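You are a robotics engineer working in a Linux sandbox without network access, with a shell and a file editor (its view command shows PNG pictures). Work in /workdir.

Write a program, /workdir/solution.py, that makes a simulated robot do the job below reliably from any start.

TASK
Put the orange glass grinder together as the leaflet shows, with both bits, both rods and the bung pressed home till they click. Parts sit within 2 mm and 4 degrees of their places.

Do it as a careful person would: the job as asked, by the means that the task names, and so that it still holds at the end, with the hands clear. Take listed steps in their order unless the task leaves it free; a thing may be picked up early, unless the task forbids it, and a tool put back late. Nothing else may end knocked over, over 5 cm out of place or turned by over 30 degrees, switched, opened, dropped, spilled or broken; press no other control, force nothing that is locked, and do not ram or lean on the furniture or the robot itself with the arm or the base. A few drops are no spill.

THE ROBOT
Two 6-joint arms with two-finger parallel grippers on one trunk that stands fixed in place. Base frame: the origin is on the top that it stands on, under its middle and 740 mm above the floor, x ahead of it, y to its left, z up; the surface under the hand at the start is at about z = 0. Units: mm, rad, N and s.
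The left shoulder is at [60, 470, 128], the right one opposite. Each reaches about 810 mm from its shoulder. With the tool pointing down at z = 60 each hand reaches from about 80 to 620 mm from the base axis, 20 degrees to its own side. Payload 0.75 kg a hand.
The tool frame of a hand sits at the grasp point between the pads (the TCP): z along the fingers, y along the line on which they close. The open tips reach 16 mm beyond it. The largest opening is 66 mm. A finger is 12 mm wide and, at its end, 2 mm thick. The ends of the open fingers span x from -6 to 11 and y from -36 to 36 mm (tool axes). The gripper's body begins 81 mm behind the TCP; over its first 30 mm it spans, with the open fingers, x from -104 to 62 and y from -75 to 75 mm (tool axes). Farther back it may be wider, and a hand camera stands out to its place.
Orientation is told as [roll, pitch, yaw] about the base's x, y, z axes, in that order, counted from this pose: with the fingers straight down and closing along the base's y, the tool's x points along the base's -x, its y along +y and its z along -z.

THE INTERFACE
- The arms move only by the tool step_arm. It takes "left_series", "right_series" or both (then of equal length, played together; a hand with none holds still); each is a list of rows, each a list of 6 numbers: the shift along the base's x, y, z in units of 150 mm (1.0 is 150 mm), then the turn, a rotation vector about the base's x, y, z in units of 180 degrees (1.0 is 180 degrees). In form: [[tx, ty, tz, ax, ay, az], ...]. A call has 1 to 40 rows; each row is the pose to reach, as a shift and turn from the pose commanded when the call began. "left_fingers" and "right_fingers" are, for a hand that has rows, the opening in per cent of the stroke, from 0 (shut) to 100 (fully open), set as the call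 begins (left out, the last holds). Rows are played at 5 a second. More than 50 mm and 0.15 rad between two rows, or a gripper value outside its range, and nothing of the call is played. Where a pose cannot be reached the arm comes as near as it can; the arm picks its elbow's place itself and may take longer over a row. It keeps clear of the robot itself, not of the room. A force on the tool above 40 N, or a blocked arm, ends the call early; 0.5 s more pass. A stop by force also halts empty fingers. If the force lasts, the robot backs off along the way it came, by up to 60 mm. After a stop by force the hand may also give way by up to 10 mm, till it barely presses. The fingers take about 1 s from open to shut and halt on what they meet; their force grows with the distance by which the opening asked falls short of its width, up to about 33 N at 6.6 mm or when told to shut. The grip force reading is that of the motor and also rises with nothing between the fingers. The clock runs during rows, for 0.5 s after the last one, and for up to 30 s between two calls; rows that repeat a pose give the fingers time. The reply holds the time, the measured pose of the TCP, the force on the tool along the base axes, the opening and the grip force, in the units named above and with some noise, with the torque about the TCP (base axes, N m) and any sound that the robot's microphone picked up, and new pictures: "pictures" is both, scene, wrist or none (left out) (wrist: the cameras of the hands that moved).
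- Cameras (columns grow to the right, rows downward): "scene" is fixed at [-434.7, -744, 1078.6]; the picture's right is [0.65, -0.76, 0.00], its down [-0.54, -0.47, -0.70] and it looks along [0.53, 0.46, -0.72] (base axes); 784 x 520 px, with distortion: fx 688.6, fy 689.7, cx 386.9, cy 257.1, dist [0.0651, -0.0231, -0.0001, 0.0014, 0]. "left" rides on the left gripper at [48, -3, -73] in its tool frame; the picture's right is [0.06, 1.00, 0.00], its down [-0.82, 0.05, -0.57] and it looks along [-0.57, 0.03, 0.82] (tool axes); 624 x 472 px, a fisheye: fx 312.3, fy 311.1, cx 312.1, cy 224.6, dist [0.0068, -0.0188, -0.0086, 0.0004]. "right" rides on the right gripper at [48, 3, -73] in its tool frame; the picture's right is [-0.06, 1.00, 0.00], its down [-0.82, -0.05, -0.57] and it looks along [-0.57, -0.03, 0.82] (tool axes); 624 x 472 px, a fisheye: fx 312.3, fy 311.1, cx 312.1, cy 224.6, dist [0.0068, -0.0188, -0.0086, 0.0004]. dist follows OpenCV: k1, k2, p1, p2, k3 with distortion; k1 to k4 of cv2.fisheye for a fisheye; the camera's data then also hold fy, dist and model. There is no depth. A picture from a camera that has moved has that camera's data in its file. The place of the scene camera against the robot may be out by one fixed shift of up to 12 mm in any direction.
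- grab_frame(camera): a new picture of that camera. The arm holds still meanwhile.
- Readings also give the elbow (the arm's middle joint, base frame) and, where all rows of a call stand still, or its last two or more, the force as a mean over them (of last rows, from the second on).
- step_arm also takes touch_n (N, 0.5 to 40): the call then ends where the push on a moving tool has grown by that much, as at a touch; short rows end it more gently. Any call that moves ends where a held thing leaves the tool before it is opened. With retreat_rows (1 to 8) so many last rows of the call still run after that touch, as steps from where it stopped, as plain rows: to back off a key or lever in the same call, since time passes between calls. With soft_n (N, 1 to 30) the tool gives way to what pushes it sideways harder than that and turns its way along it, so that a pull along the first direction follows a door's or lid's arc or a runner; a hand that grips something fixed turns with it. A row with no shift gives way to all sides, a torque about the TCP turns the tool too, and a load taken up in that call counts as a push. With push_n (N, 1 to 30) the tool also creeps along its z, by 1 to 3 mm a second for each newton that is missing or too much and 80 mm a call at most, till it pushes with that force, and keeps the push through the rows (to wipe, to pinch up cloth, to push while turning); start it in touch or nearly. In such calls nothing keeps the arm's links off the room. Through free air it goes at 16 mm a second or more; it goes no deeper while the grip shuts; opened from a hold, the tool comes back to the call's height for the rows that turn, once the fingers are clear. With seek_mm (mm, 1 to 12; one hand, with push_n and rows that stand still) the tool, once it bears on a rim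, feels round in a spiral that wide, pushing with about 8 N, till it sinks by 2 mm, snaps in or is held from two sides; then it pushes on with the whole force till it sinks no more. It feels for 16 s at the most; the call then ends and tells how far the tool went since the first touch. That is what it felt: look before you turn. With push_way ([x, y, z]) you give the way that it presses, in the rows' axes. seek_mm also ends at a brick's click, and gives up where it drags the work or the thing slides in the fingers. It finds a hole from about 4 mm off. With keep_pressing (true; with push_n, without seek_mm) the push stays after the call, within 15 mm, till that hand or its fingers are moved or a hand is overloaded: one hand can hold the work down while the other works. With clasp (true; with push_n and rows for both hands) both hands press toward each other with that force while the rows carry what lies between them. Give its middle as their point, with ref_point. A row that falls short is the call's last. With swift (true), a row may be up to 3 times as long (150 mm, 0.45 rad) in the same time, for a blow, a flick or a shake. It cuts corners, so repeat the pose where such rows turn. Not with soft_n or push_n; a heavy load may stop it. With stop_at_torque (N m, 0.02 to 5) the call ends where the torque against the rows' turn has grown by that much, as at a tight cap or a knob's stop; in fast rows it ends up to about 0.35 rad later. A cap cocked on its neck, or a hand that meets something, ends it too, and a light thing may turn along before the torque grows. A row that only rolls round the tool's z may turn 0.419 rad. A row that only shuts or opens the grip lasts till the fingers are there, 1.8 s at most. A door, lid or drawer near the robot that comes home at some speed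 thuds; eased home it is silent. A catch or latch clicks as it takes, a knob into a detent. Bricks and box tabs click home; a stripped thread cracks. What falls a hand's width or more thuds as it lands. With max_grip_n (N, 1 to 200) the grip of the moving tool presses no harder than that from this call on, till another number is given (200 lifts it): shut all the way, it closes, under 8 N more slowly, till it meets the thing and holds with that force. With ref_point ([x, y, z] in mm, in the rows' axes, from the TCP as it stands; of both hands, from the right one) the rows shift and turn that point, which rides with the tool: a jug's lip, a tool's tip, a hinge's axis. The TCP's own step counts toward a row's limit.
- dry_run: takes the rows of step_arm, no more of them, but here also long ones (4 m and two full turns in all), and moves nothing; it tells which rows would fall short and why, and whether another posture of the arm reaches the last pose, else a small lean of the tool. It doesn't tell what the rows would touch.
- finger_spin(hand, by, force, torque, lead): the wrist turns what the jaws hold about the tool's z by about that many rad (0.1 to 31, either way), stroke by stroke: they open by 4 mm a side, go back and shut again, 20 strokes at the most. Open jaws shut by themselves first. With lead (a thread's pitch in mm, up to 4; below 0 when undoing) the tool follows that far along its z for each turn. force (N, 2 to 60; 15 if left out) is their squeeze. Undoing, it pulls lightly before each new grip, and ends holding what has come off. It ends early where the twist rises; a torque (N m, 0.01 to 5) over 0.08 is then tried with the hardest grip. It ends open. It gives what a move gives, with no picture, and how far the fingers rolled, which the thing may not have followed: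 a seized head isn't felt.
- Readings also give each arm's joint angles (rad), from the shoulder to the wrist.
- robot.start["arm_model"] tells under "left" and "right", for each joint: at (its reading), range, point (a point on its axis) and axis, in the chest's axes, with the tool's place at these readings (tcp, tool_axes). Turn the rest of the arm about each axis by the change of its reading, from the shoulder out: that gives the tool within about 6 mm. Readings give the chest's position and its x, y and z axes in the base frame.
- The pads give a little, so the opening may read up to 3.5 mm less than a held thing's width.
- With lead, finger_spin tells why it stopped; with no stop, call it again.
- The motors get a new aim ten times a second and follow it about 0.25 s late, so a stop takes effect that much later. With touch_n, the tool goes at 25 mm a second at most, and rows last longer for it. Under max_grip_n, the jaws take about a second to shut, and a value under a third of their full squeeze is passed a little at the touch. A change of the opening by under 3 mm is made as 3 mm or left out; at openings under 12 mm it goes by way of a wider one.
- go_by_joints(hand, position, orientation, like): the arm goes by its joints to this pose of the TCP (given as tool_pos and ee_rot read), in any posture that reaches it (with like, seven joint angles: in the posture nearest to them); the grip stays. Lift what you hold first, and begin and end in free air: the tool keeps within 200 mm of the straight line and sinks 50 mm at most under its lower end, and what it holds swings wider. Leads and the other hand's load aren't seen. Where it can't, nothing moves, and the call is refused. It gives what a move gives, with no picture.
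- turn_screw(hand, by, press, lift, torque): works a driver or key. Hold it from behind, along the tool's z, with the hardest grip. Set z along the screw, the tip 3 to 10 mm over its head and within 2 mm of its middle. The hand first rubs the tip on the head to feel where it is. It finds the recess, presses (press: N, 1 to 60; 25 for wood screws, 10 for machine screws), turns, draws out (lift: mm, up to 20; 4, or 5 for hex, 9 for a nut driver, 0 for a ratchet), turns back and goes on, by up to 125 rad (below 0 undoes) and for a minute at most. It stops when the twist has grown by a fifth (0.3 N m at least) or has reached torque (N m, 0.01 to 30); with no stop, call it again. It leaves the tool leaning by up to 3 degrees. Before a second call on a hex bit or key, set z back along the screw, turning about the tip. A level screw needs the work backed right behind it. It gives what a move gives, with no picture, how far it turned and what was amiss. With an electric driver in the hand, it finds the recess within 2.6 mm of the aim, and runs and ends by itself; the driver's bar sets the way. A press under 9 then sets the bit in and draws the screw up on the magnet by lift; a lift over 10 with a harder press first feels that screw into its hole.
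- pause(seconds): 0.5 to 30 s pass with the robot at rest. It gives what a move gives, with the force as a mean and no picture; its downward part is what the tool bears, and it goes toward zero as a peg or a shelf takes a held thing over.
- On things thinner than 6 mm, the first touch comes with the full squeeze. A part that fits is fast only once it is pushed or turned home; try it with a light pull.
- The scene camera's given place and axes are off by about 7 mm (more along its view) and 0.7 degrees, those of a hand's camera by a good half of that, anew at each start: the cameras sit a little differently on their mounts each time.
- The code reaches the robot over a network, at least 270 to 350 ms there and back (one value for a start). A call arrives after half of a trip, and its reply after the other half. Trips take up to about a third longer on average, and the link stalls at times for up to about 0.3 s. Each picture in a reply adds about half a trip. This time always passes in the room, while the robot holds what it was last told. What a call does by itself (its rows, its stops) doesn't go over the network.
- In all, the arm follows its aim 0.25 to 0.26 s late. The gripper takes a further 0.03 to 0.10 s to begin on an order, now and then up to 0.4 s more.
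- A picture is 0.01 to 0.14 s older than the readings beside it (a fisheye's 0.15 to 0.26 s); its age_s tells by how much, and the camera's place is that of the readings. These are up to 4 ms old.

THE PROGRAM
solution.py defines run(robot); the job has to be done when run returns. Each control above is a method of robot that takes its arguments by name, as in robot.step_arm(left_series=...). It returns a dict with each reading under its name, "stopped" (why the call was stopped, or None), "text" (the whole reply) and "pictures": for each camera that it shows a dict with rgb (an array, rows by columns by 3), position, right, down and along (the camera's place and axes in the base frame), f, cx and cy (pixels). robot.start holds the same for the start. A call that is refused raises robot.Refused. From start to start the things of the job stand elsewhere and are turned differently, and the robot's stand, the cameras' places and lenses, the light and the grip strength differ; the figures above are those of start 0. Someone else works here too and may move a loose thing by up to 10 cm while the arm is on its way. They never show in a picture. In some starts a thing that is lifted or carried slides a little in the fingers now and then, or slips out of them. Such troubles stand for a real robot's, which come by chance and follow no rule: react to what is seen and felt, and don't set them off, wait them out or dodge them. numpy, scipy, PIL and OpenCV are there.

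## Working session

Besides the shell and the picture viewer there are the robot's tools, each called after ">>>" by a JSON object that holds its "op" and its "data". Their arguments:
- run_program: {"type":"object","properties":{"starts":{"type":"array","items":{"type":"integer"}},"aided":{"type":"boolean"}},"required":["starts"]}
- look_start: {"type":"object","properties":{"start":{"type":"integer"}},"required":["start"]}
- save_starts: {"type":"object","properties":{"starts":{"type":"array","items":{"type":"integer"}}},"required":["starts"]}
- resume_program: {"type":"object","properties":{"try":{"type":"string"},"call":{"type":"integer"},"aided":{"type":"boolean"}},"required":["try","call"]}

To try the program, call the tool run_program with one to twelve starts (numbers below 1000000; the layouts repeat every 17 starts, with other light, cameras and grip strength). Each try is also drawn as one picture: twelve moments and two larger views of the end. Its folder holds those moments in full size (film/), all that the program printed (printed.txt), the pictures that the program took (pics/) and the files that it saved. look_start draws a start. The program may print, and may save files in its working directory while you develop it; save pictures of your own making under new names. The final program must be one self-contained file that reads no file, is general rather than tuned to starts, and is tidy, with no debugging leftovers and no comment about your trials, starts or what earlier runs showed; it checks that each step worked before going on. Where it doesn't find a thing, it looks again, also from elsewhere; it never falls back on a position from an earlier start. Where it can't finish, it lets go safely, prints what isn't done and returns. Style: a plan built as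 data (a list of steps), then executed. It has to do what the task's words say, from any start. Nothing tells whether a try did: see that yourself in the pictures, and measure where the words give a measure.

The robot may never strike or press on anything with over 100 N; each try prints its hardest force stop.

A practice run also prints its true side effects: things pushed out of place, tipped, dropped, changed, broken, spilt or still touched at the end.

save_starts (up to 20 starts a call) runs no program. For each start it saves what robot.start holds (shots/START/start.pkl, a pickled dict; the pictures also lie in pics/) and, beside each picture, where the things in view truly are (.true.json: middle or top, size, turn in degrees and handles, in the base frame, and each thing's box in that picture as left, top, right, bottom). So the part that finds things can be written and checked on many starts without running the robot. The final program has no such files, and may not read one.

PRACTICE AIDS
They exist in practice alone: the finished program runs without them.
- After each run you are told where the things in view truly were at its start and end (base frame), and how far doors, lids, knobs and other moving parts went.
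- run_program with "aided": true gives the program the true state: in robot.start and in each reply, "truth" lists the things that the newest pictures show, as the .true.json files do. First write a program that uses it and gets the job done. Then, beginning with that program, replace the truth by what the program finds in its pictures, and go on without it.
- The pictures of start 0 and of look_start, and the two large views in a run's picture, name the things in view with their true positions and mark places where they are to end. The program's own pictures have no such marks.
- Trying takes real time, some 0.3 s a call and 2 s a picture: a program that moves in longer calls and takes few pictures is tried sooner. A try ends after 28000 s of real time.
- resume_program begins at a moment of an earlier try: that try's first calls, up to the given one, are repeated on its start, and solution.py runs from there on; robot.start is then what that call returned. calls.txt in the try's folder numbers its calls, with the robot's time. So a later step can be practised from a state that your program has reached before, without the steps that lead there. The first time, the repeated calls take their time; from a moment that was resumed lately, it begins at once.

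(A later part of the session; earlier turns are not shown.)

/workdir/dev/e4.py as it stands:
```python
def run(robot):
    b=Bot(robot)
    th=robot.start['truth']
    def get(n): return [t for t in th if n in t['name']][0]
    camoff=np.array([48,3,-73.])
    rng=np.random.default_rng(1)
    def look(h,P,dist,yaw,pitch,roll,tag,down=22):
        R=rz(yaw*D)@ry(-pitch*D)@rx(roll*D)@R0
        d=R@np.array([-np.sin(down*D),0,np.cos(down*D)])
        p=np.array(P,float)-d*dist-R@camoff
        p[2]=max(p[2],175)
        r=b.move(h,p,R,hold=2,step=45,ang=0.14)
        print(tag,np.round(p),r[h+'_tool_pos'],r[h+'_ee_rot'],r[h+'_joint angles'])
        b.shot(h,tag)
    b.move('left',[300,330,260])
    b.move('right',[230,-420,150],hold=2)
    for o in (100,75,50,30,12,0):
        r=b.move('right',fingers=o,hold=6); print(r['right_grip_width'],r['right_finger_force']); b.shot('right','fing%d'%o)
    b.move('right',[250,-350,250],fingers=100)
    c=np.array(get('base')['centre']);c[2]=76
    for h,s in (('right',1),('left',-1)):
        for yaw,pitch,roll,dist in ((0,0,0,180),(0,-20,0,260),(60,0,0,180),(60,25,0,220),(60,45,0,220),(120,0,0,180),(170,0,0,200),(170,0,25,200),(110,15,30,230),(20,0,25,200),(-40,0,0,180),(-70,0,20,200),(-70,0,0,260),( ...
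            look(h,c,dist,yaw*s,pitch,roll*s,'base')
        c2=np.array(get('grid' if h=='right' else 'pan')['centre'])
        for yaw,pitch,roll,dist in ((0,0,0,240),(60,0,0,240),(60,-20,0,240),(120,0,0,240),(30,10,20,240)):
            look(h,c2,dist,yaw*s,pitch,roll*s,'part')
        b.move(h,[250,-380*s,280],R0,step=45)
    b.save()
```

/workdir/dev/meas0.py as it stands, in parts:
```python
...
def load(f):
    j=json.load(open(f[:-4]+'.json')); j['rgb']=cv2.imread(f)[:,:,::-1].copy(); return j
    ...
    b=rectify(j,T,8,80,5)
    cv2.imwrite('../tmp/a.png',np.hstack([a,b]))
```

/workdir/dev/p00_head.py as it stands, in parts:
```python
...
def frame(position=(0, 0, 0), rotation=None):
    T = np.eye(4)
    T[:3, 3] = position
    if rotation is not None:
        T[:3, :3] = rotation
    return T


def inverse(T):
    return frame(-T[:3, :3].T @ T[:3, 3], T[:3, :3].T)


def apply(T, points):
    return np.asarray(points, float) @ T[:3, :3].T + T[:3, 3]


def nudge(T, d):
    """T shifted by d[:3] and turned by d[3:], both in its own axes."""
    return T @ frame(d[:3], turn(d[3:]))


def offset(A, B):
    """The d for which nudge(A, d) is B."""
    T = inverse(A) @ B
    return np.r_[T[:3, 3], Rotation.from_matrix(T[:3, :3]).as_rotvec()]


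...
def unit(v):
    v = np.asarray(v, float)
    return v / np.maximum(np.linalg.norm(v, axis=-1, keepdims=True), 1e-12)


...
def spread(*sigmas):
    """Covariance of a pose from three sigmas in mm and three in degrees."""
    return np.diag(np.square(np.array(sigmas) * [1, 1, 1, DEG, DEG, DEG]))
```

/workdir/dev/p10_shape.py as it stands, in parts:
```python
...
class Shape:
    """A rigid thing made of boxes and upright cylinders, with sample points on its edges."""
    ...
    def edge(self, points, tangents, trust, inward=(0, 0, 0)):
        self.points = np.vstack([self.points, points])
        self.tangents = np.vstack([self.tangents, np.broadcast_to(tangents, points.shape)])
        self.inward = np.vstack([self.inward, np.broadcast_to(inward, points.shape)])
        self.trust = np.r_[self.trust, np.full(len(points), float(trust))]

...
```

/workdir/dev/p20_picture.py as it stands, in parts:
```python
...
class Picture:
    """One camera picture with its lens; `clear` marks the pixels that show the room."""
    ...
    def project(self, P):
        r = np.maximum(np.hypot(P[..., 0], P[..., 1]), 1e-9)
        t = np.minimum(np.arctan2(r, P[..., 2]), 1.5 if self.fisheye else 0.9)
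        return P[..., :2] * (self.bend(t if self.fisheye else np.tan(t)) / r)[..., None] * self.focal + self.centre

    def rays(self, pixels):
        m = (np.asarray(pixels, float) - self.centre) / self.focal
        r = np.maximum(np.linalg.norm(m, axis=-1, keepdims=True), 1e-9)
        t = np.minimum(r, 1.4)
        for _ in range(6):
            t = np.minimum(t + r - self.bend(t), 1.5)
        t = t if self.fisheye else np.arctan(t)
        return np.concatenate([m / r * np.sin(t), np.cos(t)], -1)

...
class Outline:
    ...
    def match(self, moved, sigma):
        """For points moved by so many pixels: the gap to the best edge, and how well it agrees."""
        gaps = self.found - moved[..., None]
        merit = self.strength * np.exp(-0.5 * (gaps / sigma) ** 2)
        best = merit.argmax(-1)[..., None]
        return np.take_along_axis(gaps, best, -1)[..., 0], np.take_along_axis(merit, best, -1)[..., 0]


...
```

View /workdir/tmp/a.png

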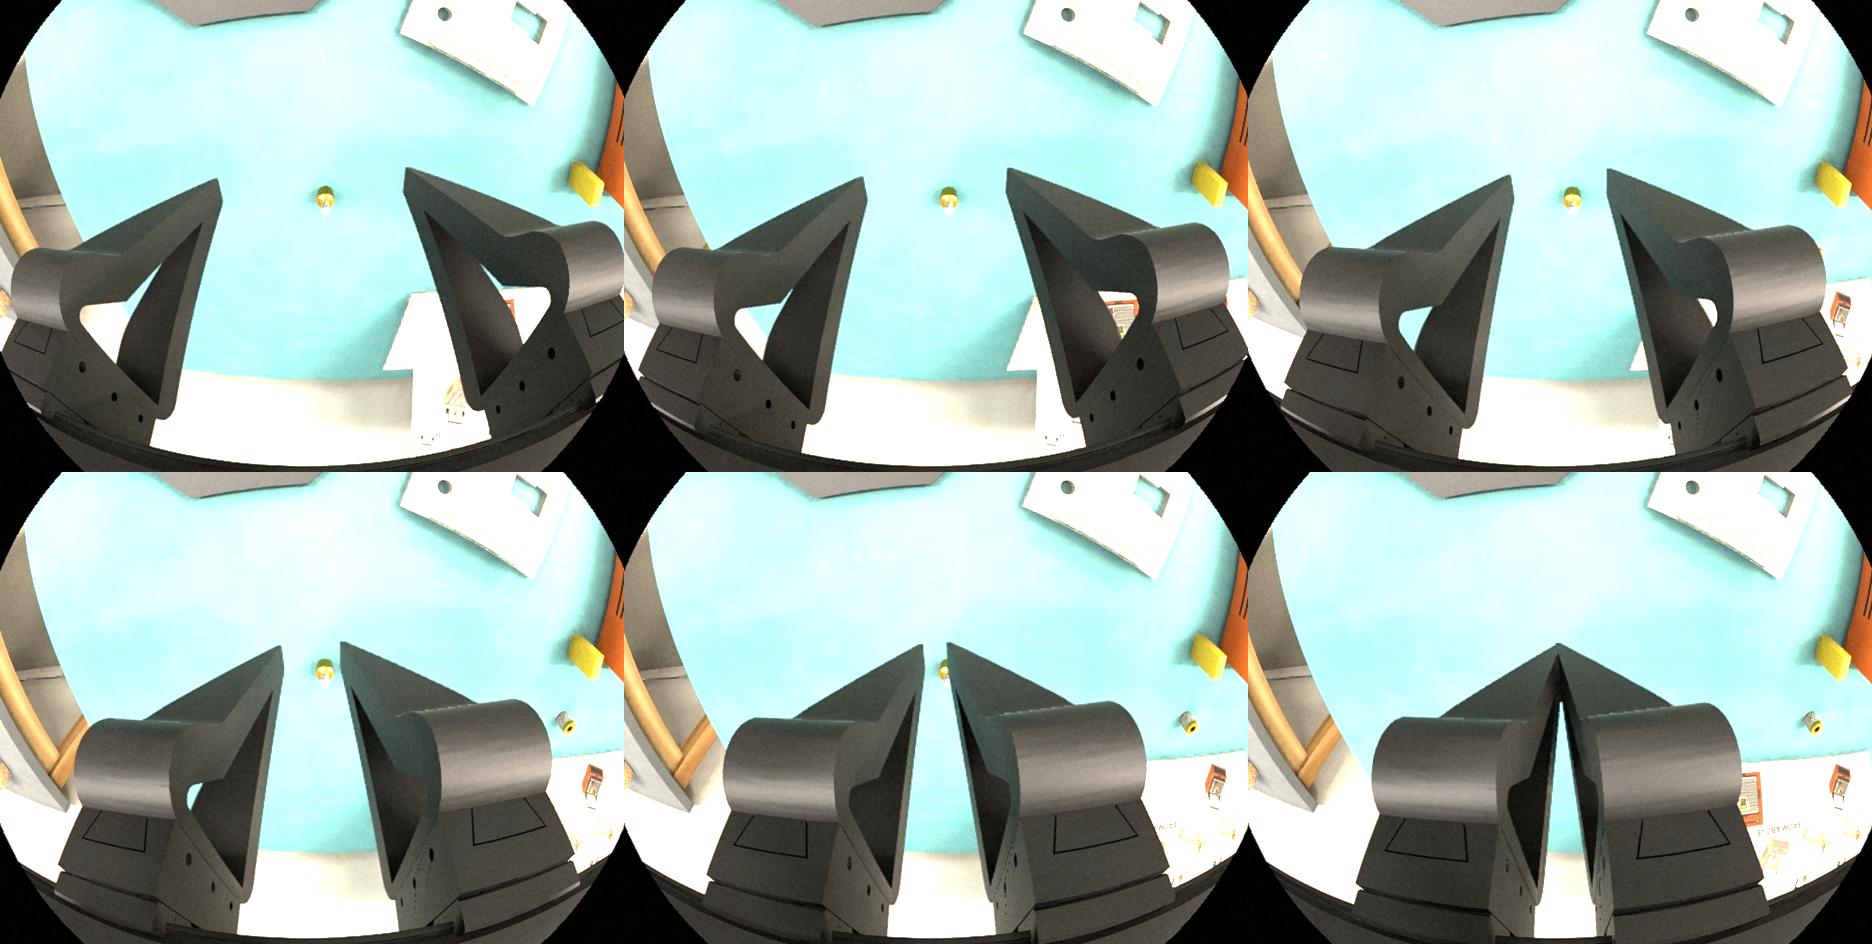

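```bash
cd /workdir/dev; cat > core.py <<'EOF'
import glob,json,pickle,os
_d=os.path.dirname(os.path.abspath(__file__))
for _f in sorted(glob.glob(_d+'/p[0-9][0-9]_*.py')): exec(compile(open(_f).read(),_f,'exec'))
from scipy.optimize import least_squares
np.set_printoptions(precision=2,suppress=True,linewidth=200)
R0=np.diag([-1.,1,-1])
def loadpic(f):
    j=json.load(open(f[:-4]+'.json')); j['rgb']=cv2.imread(f)[:,:,::-1].copy(); return j
def toolT(r,h): return frame(r[h+'_tool_pos'],Rotation.from_euler('xyz',r[h+'_ee_rot']).as_matrix()@R0)
def grid_(ims,n):
    ims=list(ims)
    while len(ims)%n: ims.append(ims[0]*0)
    return np.vstack([np.hstack(ims[i:i+n]) for i in range(0,len(ims),n)])
def draw(pic,fits,sc=2,alpha=1.4):
    im=cv2.resize(cv2.convertScaleAbs(pic.rgb[:,:,::-1],alpha=alpha),None,fx=sc,fy=sc,interpolation=cv2.INTER_CUBIC)
    for f in fits:
        if not hasattr(f,'merit'): continue
        px=pic.project(apply(f.pose,f.outline.points))
        for p,m in zip(px,f.merit):
            q=(p+.5)*sc-.5
            cv2.circle(im,(int(q[0]*8),int(q[1]*8)),8,(0,255,0) if m>.3 else (255,0,255),-1,cv2.LINE_AA,3)
    return im
EOF
cat > fing0.py <<'EOF'
from core import *
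L=pickle.load(open('../runs/006_start2/log.pkl','rb'))
pic=Picture(L[0][2]['pictures']['right'])
M=inverse(toolT(L[0][3],'right'))@pic.read
np.set_printoptions(precision=4)
print(M)
for h in ('left','right'):
    Ms=[]
    for i in range(17):
        S=pickle.load(open(f'../shots/{i}/start.pkl','rb')); Ms.append(inverse(toolT(S,h))@Picture(S['pictures'][h]).read)
    print(h,np.mean(Ms,0),np.std(Ms,0).max(0))
for i in range(17):
    S=pickle.load(open(f'../shots/{i}/start.pkl','rb')); p=S['pictures']; print(i,[(p[h]['f'],p[h]['fy'],p[h]['cx'],p[h]['cy'],p[h]['rgb'].shape[:2]) for h in('left','right')],p['left']['dist'],p['scene']['model'],S['chest position'])
np.set_printoptions(precision=2)
obs=dict(A=[(-1,66.1,218,179),(1,66.1,406,168),(-1,20,281,174),(1,20,341,170)],
B=[(-1,66.1,222,200),(1,66.1,403,190),(-1,20,283,193),(1,20,341,190)],
C=[(-1,66.1,62,250),(1,66.1,555,229),(-1,20,140,247),(1,20,480,234),(-1,0,172,245),(1,0,440,236)],
D=[(-1,66.1,174,412),(1,66.1,473,402),(-1,20,253,420),(1,20,392,420)],
K=[(-1,66.1,22,249),(1,66.1,600,222),(-1,20,92,248),(1,20,522,229),(-1,0,145,246),(1,0,465,232)],
K2=[(-1,20,78,322),(1,20,550,310),(-1,0,126,330),(1,0,493,325)],
E=[(-1,20,55,410),(1,20,580,400),(-1,0,106,415),(1,0,520,412)])
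for k,o in obs.items():
    f=lambda x: np.concatenate([pic.project(apply(inverse(M),[x[0],s*(x[1]+w/2),x[2]]))-[u,v] for s,w,u,v in o])
    r=least_squares(f,[0,0,-20]); print(k,r.x,r.fun)
EOF
python3 fing0.py
```

```text
[[ -0.0596  -0.817   -0.5735  45.6952]
 [  0.9982  -0.0482  -0.035    3.6   ]
 [  0.001   -0.5746   0.8184 -70.7672]
 [  0.       0.       0.       1.    ]]
left [[  0.06    -0.8167  -0.5739  47.8602]
 [  0.9982   0.0492   0.0343  -2.8666]
 [  0.0002  -0.5749   0.8182 -73.0578]
 [  0.       0.       0.       1.    ]] [0.0011 0.001  0.0011 0.8814]
right [[ -0.0596  -0.8167  -0.574   47.408 ]
 [  0.9982  -0.0486  -0.0346   2.9623]
 [  0.0004  -0.575    0.8181 -73.1114]
 [  0.       0.       0.       1.    ]] [0.0011 0.0011 0.0009 0.851 ]
0 [(312.3, 311.1, 312.1, 224.6, (472, 624)), (312.3, 311.1, 312.1, 224.6, (472, 624))] [ 0.0068 -0.0188 -0.0086  0.0004] radial [0.2, -0.1, 128.1]
1 [(312.3, 311.1, 312.1, 224.6, (472, 624)), (312.3, 311.1, 312.1, 224.6, (472, 624))] [ 0.0068 -0.0188 -0.0086  0.0004] radial [0.2, 0.1, 128.1]
2 [(312.3, 311.1, 312.1, 224.6, (472, 624)), (312.3, 311.1, 312.1, 224.6, (472, 624))] [ 0.0068 -0.0188 -0.0086  0.0004] radial [-0.0, -0.1, 127.9]
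3 [(312.3, 311.1, 312.1, 224.6, (472, 624)), (312.3, 311.1, 312.1, 224.6, (472, 624))] [ 0.0068 -0.0188 -0.0086  0.0004] radial [-0.0, 0.0, 127.9]
4 [(312.3, 311.1, 312.1, 224.6, (472, 624)), (312.3, 311.1, 312.1, 224.6, (472, 624))] [ 0.0068 -0.0188 -0.0086  0.0004] radial [-0.1, 0.2, 128.1]
5 [(312.3, 311.1, 312.1, 224.6, (472, 624)), (312.3, 311.1, 312.1, 224.6, (472, 624))] [ 0.0068 -0.0188 -0.0086  0.0004] radial [-0.1, -0.0, 128.0]
6 [(312.3, 311.1, 312.1, 224.6, (472, 624)), (312.3, 311.1, 312.1, 224.6, (472, 624))] [ 0.0068 -0.0188 -0.0086  0.0004] radial [0.1, 0.0, 127.9]
7 [(312.3, 311.1, 312.1, 224.6, (472, 624)), (312.3, 311.1, 312.1, 224.6, (472, 624))] [ 0.0068 -0.0188 -0.0086  0.0004] radial [-0.0, -0.0, 127.9]
8 [(312.3, 311.1, 312.1, 224.6, (472, 624)), (312.3, 311.1, 312.1, 224.6, (472, 624))] [ 0.0068 -0.0188 -0.0086  0.0004] radial [0.1, 0.0, 128.0]
9 [(312.3, 311.1, 312.1, 224.6, (472, 624)), (312.3, 311.1, 312.1, 224.6, (472, 624))] [ 0.0068 -0.0188 -0.0086  0.0004] radial [-0.0, 0.2, 127.9]
10 [(312.3, 311.1, 312.1, 224.6, (472, 624)), (312.3, 311.1, 312.1, 224.6, (472, 624))] [ 0.0068 -0.0188 -0.0086  0.0004] radial [0.1, -0.1, 127.8]
11 [(312.3, 311.1, 312.1, 224.6, (472, 624)), (312.3, 311.1, 312.1, 224.6, (472, 624))] [ 0.0068 -0.0188 -0.0086  0.0004] radial [-0.1, -0.1, 128.0]
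12 [(312.3, 311.1, 312.1, 224.6, (472, 624)), (312.3, 311.1, 312.1, 224.6, (472, 624))] [ 0.0068 -0.0188 -0.0086  0.0004] radial [0.2, -0.1, 128.1]
13 [(312.3, 311.1, 312.1, 224.6, (472, 624)), (312.3, 311.1, 312.1, 224.6, (472, 624))] [ 0.0068 -0.0188 -0.0086  0.0004] radial [-0.0, 0.0, 128.1]
14 [(312.3, 311.1, 312.1, 224.6, (472, 624)), (312.3, 311.1, 312.1, 224.6, (472, 624))] [ 0.0068 -0.0188 -0.0086  0.0004] radial [0.1, 0.0, 127.9]
15 [(312.3, 311.1, 312.1, 224.6, (472, 624)), (312.3, 311.1, 312.1, 224.6, (472, 624))] [ 0.0068 -0.0188 -0.0086  0.0004] radial [-0.2, 0.0, 128.1]
16 [(312.3, 311.1, 312.1, 224.6, (472, 624)), (312.3, 311.1, 312.1, 224.6, (472, 624))] [ 0.0068 -0.0188 -0.0086  0.0004] radial [0.0, 0.1, 128.0]
A [-0.91  0.58 27.74] [-0.74 -0.51 -1.25  0.46 -1.18 -0.26 -0.57  0.48]
B [-9.21  0.53 27.64] [-0.12 -1.74 -0.22 -1.02 -0.53  1.37 -0.35  1.37]
C [  9.44  26.3  -24.81] [ 6.46 -0.4   4.85 -2.18 -2.96  1.39  2.83 -1.43  4.33  2.36 -0.62 -0.62]
D [-36.96   8.78 -43.23] [-2.85 -0.11 -5.2   1.96 -5.89  1.09 -3.44 -2.31]
K [ 20.57  23.37 -38.56] [ 2.02 -0.26  3.85 -0.24  2.57 -0.13 -2.07 -0.55 -3.43  0.79 -0.52  0.19]
K2 [ 13.69  25.41 -49.43] [-1.27  2.52 -4.08  0.07 -3.9   1.67 -1.12 -3.36]
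E [  8.78  27.74 -62.61] [ 2.25 -6.91 -7.54 -5.14 -6.12  5.74  1.48  5.3 ]
```

```bash
cd /workdir/dev; cat > fing1.py <<'EOF'
from core import *
ims=[]
for h in ('left','right'):
  for i in range(0,17,2):
    S=pickle.load(open(f'../shots/{i}/start.pkl','rb')); p=Picture(S['pictures'][h])
    M=inverse(toolT(S,h))@p.read
    im=cv2.convertScaleAbs(p.rgb[140:220,190:440,::-1],alpha=1.6)
    im=cv2.resize(im,None,fx=2,fy=2,interpolation=cv2.INTER_CUBIC)
    for s in(-1,1):
        for x in (-6,6):
            q=(p.project(apply(inverse(M),[x,s*33,16]))-[190,140])*2
            cv2.circle(im,(int(q[0]),int(q[1])),2,(0,0,255),-1)
    cv2.putText(im,str(M[:3,3].round(1)),(170,15),0,.45,(0,255,255))
    ims.append(im)
cv2.imwrite('../tmp/a.png',grid_(ims,3))
EOF
python3 fing1.py
```

```text
(no output)
```

View /workdir/tmp/a.png

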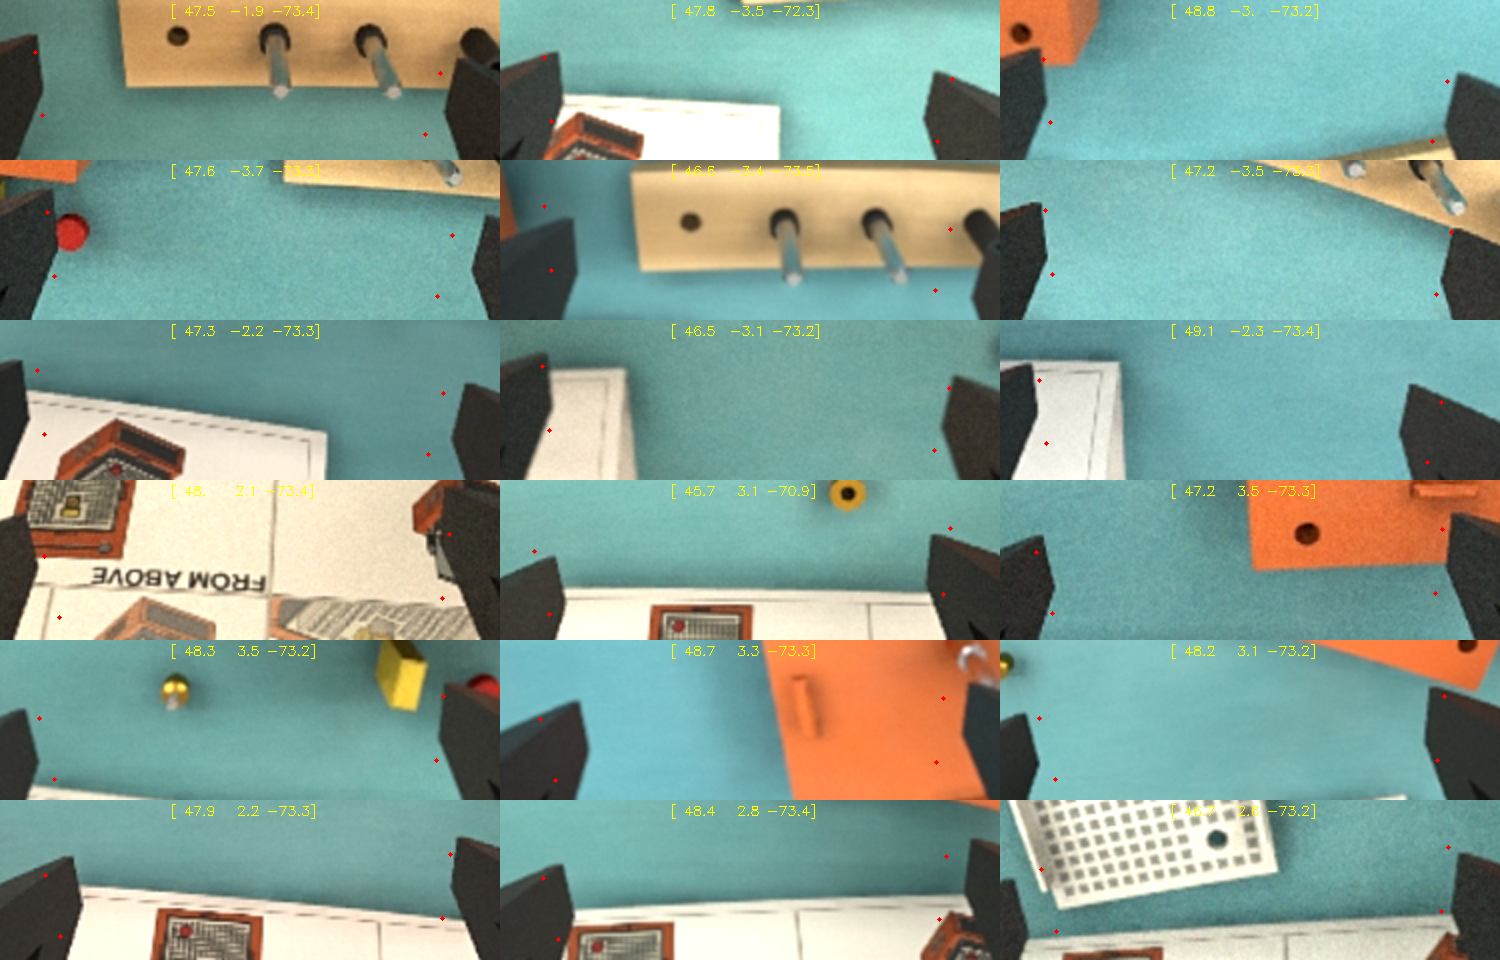

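```bash
cd /workdir/dev; cat > fing2.py <<'EOF'
from core import *
L=pickle.load(open('../runs/006_start2/log.pkl','rb'))
Ms=np.array([(inverse(toolT(l[3],l[1]))@Picture(l[2]['pictures'][l[1]]).read)[:3,3] for l in L if l[1]=='right']); print(Ms.mean(0),Ms.std(0))
NOM={h:frame([47.6,3*s,-73.1],Rotation.from_matrix(np.array([[-.06*s,-.8167,-.574],[.9982,-.049*s,-.0344*s],[0,-.575,.8181]])).as_matrix()) for h,s in(('right',1),('left',-1))}
items=[]
for i in range(17):
    S=pickle.load(open(f'../shots/{i}/start.pkl','rb'))
    for h in('left','right'): items.append(((i,h),Picture(S['pictures'][h]),S[h+'_grip_width']))
for i in (2,13):
    L=pickle.load(open(f'../runs/006_start{i}/log.pkl','rb'))
    for l in L[:5]: items.append(((i,'right'),Picture(l[2]['pictures']['right']),l[3]['right_grip_width']))
keys=sorted({k for k,_,_ in items})
# A,B,C,D, knuckle line (x,z)
x0=np.array([4,0.6,17, -4.5,0.5,17, 12,25,-25, -33,8,-45, 20.6,-38.5.__abs__()*1.0])
x0=np.array([4,0.6,17, -4.5,0.5,17, 12,25,-25, -33,8,-45, 24,-42])
def shape(x,w):
    s=Shape(1.0)
    A,B,C,Dd=x[:12].reshape(4,3); K1=np.array([x[12],8,x[13]]);K2=np.array([x[12],19,x[13]])
    for sg in(1,-1):
        m=lambda p: np.array([p[0],sg*(p[1]+w/2),p[2]])
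        for a,b,lo,hi,n,inw in((A,B,.2,.8,5,[0,sg,0]),(A,C,.08,.8,30,[-1,0,0]),(B,Dd,.04,.85,40,[0,sg,0])):
            t=np.linspace(lo,hi,n); s.edge(m(a)+np.outer(t,m(b)-m(a)),unit(m(b)-m(a)),1,inw)
    return s
x=x0.copy(); mounts={k:inverse(NOM[k[1]]) for k in keys}
for it in range(5):
    obs=[]
    for k,p,w in items:
        cov=spread(4,4,5,.5,.5,.5) if it<2 else spread(1,1,1,.3,.3,.3)
        f=Fit(p,shape(x,w),mounts[k],cov)
        if w>60: mounts[k]=f.pose
        o=f.outline; gap,mer=o.match(np.zeros(len(o.index)),1.5 if it<3 else .8)
        obs.append((o.index,o.pixels+o.normals*gap[:,None],o.normals,np.sqrt(mer*o.weight)))
    def res(v):
        out=[]
        for (k,p,w),(idx,px,n,wt) in zip(items,obs):
            j=keys.index(k); T=nudge(mounts[k],v[14+6*j:20+6*j])
            out.append(wt*np.sum((p.project(apply(T,shape_cache(tuple(v[:14]),w)[idx]))-px)*n,1)/.4)
        for j,k in enumerate(keys):
            out.append(offset(NOM[k[1]],inverse(nudge(mounts[k],v[14+6*j:20+6*j])))/[3,3,4,.006,.006,.006])
        out.append((v[:14]-x0)/20)
        return np.concatenate(out)
    import functools
    shape_cache=functools.lru_cache(100)(lambda xx,w: shape(np.array(xx),w).points)
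    r=least_squares(res,np.r_[x,np.zeros(6*len(keys))],loss='soft_l1',max_nfev=4,x_scale='jac')
    x=r.x[:14]
    for j,k in enumerate(keys): mounts[k]=nudge(mounts[k],r.x[14+6*j:20+6*j])
    print(it,x[:12].reshape(4,3).tolist().__repr__()[:0],x,np.std(r.fun))
E=np.array([offset(NOM[k[1]],inverse(mounts[k]))*[1,1,1,57.3,57.3,57.3] for k in keys]); print(E.mean(0),E.std(0),np.abs(E).max(0)); print(E[[keys.index((2,'right')),keys.index((13,'right'))]])
fs=[Fit(p,shape(x,w),mounts[k],spread(.5,.5,.5,.2,.2,.2)) for k,p,w in items]
print([round(f.score,2) for f in fs])
cv2.imwrite('../tmp/a.png',grid_([draw(items[i][1],[fs[i]],1) for i in (0,1,35,37,40,43)],3))
pickle.dump((x,mounts),open('fing.pkl','wb'))
EOF
time python3 fing2.py
```

```text
[ 45.79   3.   -70.92] [0.37 0.5  0.24]
0  [  4.43   0.63  17.48  -4.56  -0.    15.77  12.02  22.34 -25.53 -32.7    7.77 -48.67  24.   -42.  ] 1.6763070744204676
1  [  4.43   0.63  17.48  -4.56  -0.    15.77  12.02  22.34 -25.53 -32.7    7.77 -48.67  24.   -42.  ] 1.2847732410351342
2  [  4.43   0.63  17.48  -4.56  -0.    15.77  12.02  22.34 -25.53 -32.7    7.77 -48.67  24.   -42.  ] 1.2718015709578847
3  [  4.43   0.63  17.48  -4.56  -0.    15.77  12.02  22.34 -25.53 -32.7    7.77 -48.67  24.   -42.  ] 1.141880768942086
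4  [  4.43   0.63  17.48  -4.56  -0.    15.77  12.02  22.34 -25.53 -32.7    7.77 -48.67  24.   -42.  ] 1.1425510565903576
[-0.22  4.8   0.91  1.32  0.07  0.01] [2.52 2.4  5.37 0.37 0.43 0.23] [ 6.76 10.34 10.24  1.96  0.79  0.48]
[[ 1.06  3.92 -7.95  0.89 -0.41  0.12]
 [-0.11  6.05  6.91  1.32 -0.04 -0.41]]
[np.float64(0.83), np.float64(0.85), np.float64(0.84), np.float64(0.87), np.float64(0.87), np.float64(0.91), np.float64(0.85), np.float64(0.88), np.float64(0.83), np.float64(0.85), np.float64(0.83), np.float64(0.87), np.float64(0.83), np.float64(0.79), np.float64(0.87), np.float64(0.87), np.float64(0.78), np.float64(0.84), np.float64(0.85), np.float64(0.86), np.float64(0.87), np.float64(0.88), np.float64(0.88), np.float64(0.86), np.float64(0.84), np.float64(0.88), np.float64(0.89), np.float64(0.83), np.float64(0.84), np.float64(0.83), np.float64(0.82), np.float64(0.86), np.float64(0.87), np.float64(0.82), np.float64(0.91), np.float64(0.93), np.float64(0.95), np.float64(0.89), np.float64(0.68), np.float64(0.87), np.float64(0.9), np.float64(0.93), np.float64(0.91), np.float64(0.58)]
real	0m17.168s
user	0m27.571s
sys	0m0.507s
```

```bash
cd /workdir/dev; cat >> core.py <<'EOF'
def gn(res,v,iters=3,h=1e-4,c=2.0):
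    v=np.array(v,float)
    for _ in range(iters):
        r=res(v); J=np.array([(res(v+h*e)-r)/h for e in np.eye(len(v))]).T
        for k in range(3):
            rr=r if k==0 else r+J@d
            w=1/(1+(rr/c)**2) if c else np.ones(len(r))
            H=(J.T*w)@J; d=-np.linalg.solve(H,J.T@(w*r))
        v=v+d
    return v,res(v),np.linalg.inv(H)
EOF
python3 - <<'EOF'
s=open('fing2.py').read()
s=s.replace("r=least_squares(res,np.r_[x,np.zeros(6*len(keys))],loss='soft_l1',max_nfev=4,x_scale='jac')","import types; r=types.SimpleNamespace(); r.x,r.fun,C=gn(res,np.r_[x,np.zeros(6*len(keys))],2,c=4)")
s=s.replace("print([round(f.score,2) for f in fs])","print(np.array([f.score for f in fs])); print(np.sqrt(np.diag(C))[:20])").replace("range(5):\n    obs","range(6):\n    obs")
open('fing2.py','w').write(s)
EOF
export OMP_NUM_THREADS=1; time python3 fing2.py
```

```text
[ 45.79   3.   -70.92] [0.37 0.5  0.24]
0  [  6.53   0.59  18.21  -2.32  -0.12  16.27  15.66  17.3  -21.87 -21.15   5.34 -34.9   24.   -42.  ] 1.6161223702130263
1  [  7.79   0.22  17.37  -2.24  -0.12  16.46  12.75  15.61 -12.25 -19.51   4.75 -30.75  24.   -42.  ] 0.4936314485308481
2  [  7.77   0.25  17.46  -2.22  -0.12  16.42  11.5   11.23  -4.34 -23.01   5.73 -40.03  24.   -42.  ] 0.5865988315269043
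3  [  7.8    0.23  17.38  -2.22  -0.11  16.44   9.26   7.37   5.61 -24.19   6.05 -43.28  24.   -42.  ] 0.657057134416882
4  [  7.68   0.23  17.37  -2.21  -0.12  16.42   8.21  -3.42  21.25 -25.11   6.31 -45.85  24.   -42.  ] 0.3391492112332195
5  [  7.89  -0.01  16.67  -2.28  -0.09  16.58   2.91  23.2   -1.86 -24.8    6.22 -44.79  24.   -42.  ] 0.4740549703573264
[-0.17  0.02 -0.12 -0.01  0.05 -0.  ] [2.33 2.26 5.34 0.18 0.25 0.25] [6.05 5.39 9.09 0.46 0.52 0.65]
[[ 0.4  -0.47 -8.92 -0.11 -0.17  0.12]
 [-0.54  0.86  5.99 -0.25  0.1  -0.38]]
[0.7  0.8  0.62 0.61 0.61 0.66 0.61 0.64 0.63 0.71 0.7  0.75 0.77 0.6  0.68 0.63 0.61 0.6  0.67 0.71 0.65 0.62 0.65 0.63 0.72 0.62 0.64 0.73 0.63 0.6  0.66 0.88 0.66 0.64 0.65 0.68 0.73 0.82 0.91
 0.74 0.6  0.62 0.64 0.67]
[ 0.61  0.05  0.68  0.6   0.02  0.67  0.8   1.08  1.55  1.67  0.45  4.42 20.   20.    0.6   0.06  0.67  0.    0.    0.  ]
real	0m21.361s
user	0m20.901s
sys	0m0.408s
```

View /workdir/tmp/a.png

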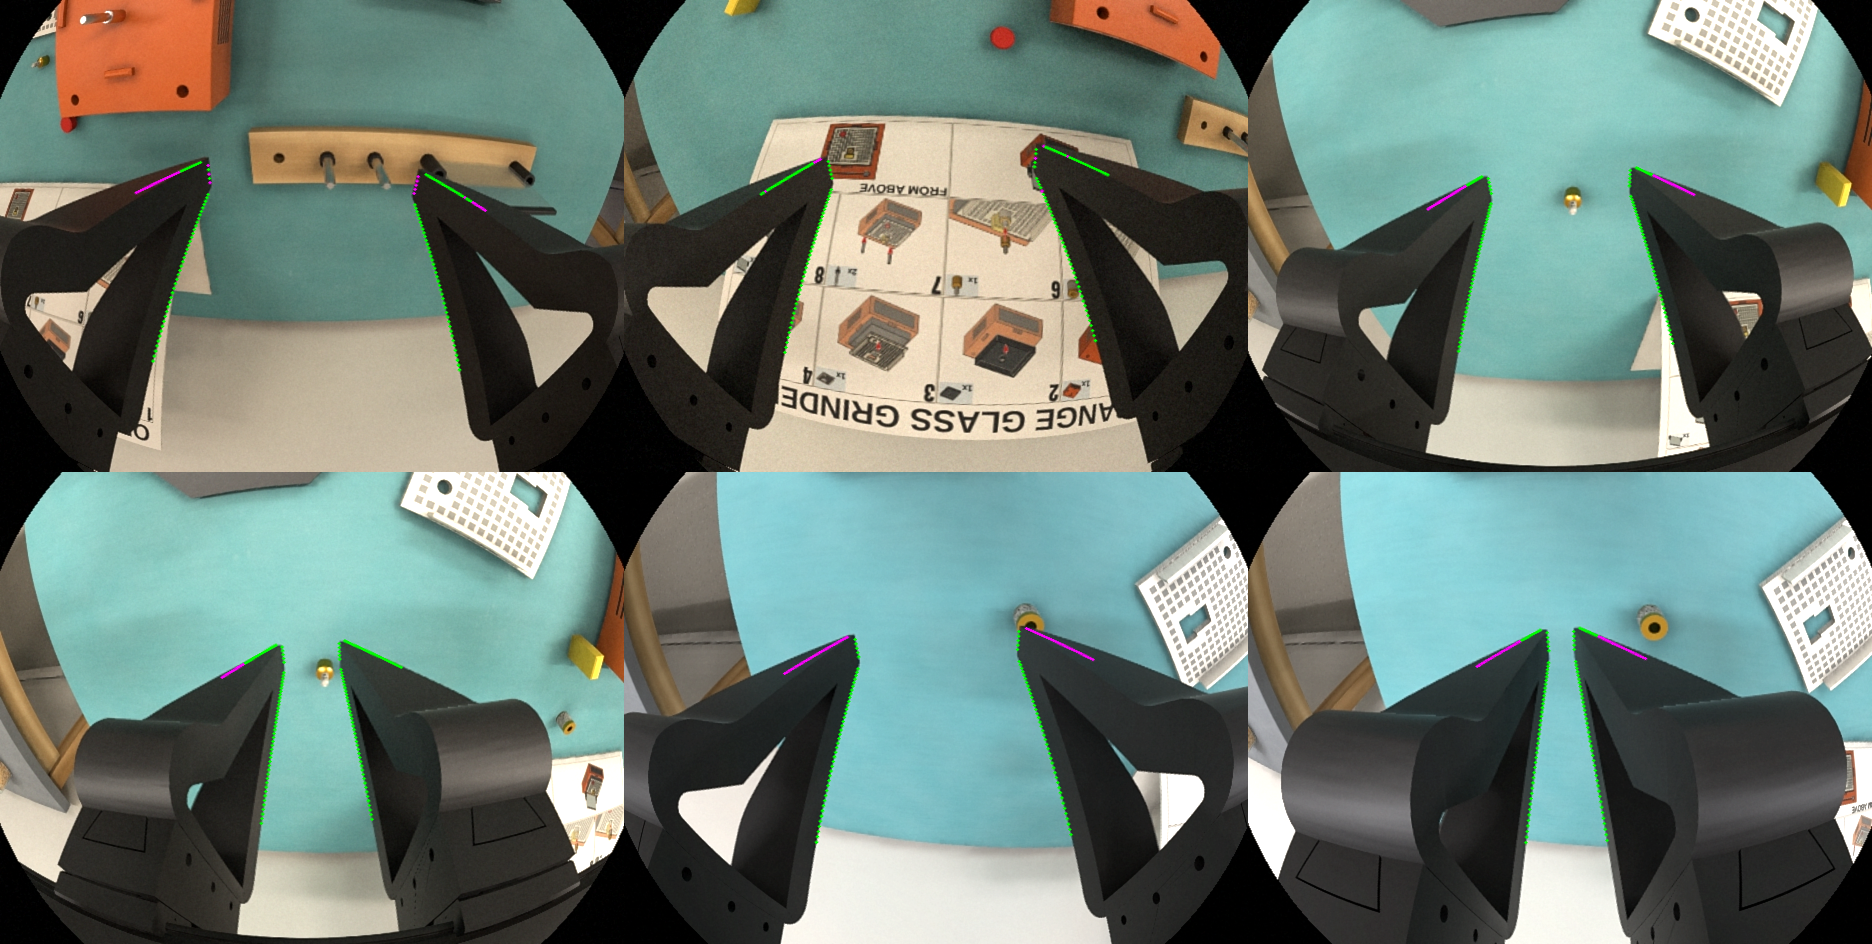

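```bash
cd /workdir/dev; python3 - <<'EOF'
s=open('fing2.py').read()
s=s.replace("x0=np.array([4,0.6,17, -4.5,0.5,17, 12,25,-25, -33,8,-45, 24,-42])","x0=np.array([7.8,0.2,17.4, -2.2,-.1,16.4, 17,18.5,-25, -26,6.5,-48, 24,-42])")
s=s.replace("out.append((v[:14]-x0)/20)","out.append((v[:14]-x0)/np.array([9,9,9,9,9,9,9,9,.01,9,9,.01,9,9]))").replace("/[3,3,4,.006,.006,.006]","/[2.3,2.3,5,.004,.004,.004]").replace("range(6):\n    obs","range(5):\n    obs")
open('fing2.py','w').write(s)
EOF
export OMP_NUM_THREADS=1; time python3 fing2.py
cat > fing3.py <<'EOF'
from core import *
x,mounts=pickle.load(open('fing.pkl','rb'))
L=pickle.load(open('../runs/006_start2/log.pkl','rb'))
pic=Picture(L[0][2]['pictures']['right']); M=mounts[2,'right']
obs=dict(
C=[(-1,66.1,62,250),(1,66.1,555,229),(-1,20,140,247),(1,20,480,234),(-1,0,172,245),(1,0,440,236)],
D=[(-1,66.1,174,412),(1,66.1,473,402),(-1,20,253,420),(1,20,392,420)],
K0=[(-1,66.1,108,248),(1,66.1,515,236),(-1,20,197,247),(1,20,415,238)],
K=[(-1,66.1,22,249),(1,66.1,600,222),(-1,20,92,248),(1,20,522,229),(-1,0,145,246),(1,0,465,232)],
K1=[(-1,20,75,290),(1,20,551,270),(-1,0,124,295),(1,0,493,280)],
K2=[(-1,20,78,322),(1,20,550,310),(-1,0,126,330),(1,0,493,325)],
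E=[(-1,20,55,410),(1,20,580,400),(-1,0,106,415),(1,0,520,412)])
for k,o in obs.items():
    f=lambda x: np.concatenate([pic.project(apply(M,[x[0],s*(x[1]+w/2),x[2]]))-[u,v] for s,w,u,v in o])
    r=least_squares(f,[0,0,-20]); print(k,r.x,np.abs(r.fun).max())
EOF
python3 fing3.py
```

```text
[ 45.79   3.   -70.92] [0.37 0.5  0.24]
0  [  8.05   0.28  16.85  -1.87  -0.11  15.73  15.94  20.12 -25.   -25.3    6.48 -48.    24.   -42.  ] 0.4133491540362744
1  [  7.96   0.27  17.04  -1.99  -0.12  15.97  15.85  20.24 -25.   -25.52   6.5  -48.    24.   -42.  ] 0.3828502104370503
2  [  7.91   0.27  17.16  -2.04  -0.12  16.07  15.81  20.29 -25.   -25.62   6.52 -48.    24.   -42.  ] 0.38520059724735783
3  [  7.9    0.28  17.16  -2.03  -0.12  16.05  15.81  20.29 -25.   -25.6    6.51 -48.    24.   -42.  ] 0.33992707685712265
4  [  7.9    0.28  17.17  -2.03  -0.12  16.06  15.81  20.29 -25.   -25.61   6.51 -48.    24.   -42.  ] 0.3391890371186863
[-0.2   0.06 -0.54 -0.01  0.06 -0.01] [2.41 2.29 5.34 0.18 0.31 0.23] [6.54 5.32 9.33 0.48 0.59 0.52]
[[ 0.49 -0.49 -9.33 -0.14 -0.23  0.18]
 [-0.35  1.03  5.41 -0.29 -0.02 -0.29]]
[0.91 0.91 0.96 0.96 0.95 0.97 0.92 0.96 0.93 0.95 0.92 0.96 0.92 0.89 0.95 0.96 0.87 0.91 0.93 0.93 0.93 0.97 0.98 0.94 0.96 0.96 0.97 0.94 0.94 0.92 0.92 0.96 0.93 0.95 0.98 0.98 0.97 0.96 0.94
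 0.97 0.97 0.97 0.97 0.95]
[0.6  0.04 0.76 0.6  0.02 0.75 0.53 0.38 0.01 0.8  0.08 0.01 9.   9.   0.6  0.03 0.75 0.   0.   0.  ]
C [ 17.03  26.23 -34.7 ] 6.891449296374844
D [-28.97   8.63 -53.29] 4.910935330145151
K0 [ 17.46  10.9  -35.74] 4.985719514929514
K [ 28.11  23.4  -48.3 ] 4.24791428219919
K1 [ 25.12  25.75 -55.2 ] 5.11644044411949
K2 [ 21.36  25.33 -59.28] 3.7623402182923655
E [ 16.67  27.53 -72.46] 6.853433278713055
real	0m18.533s
user	0m18.104s
sys	0m0.395s
```

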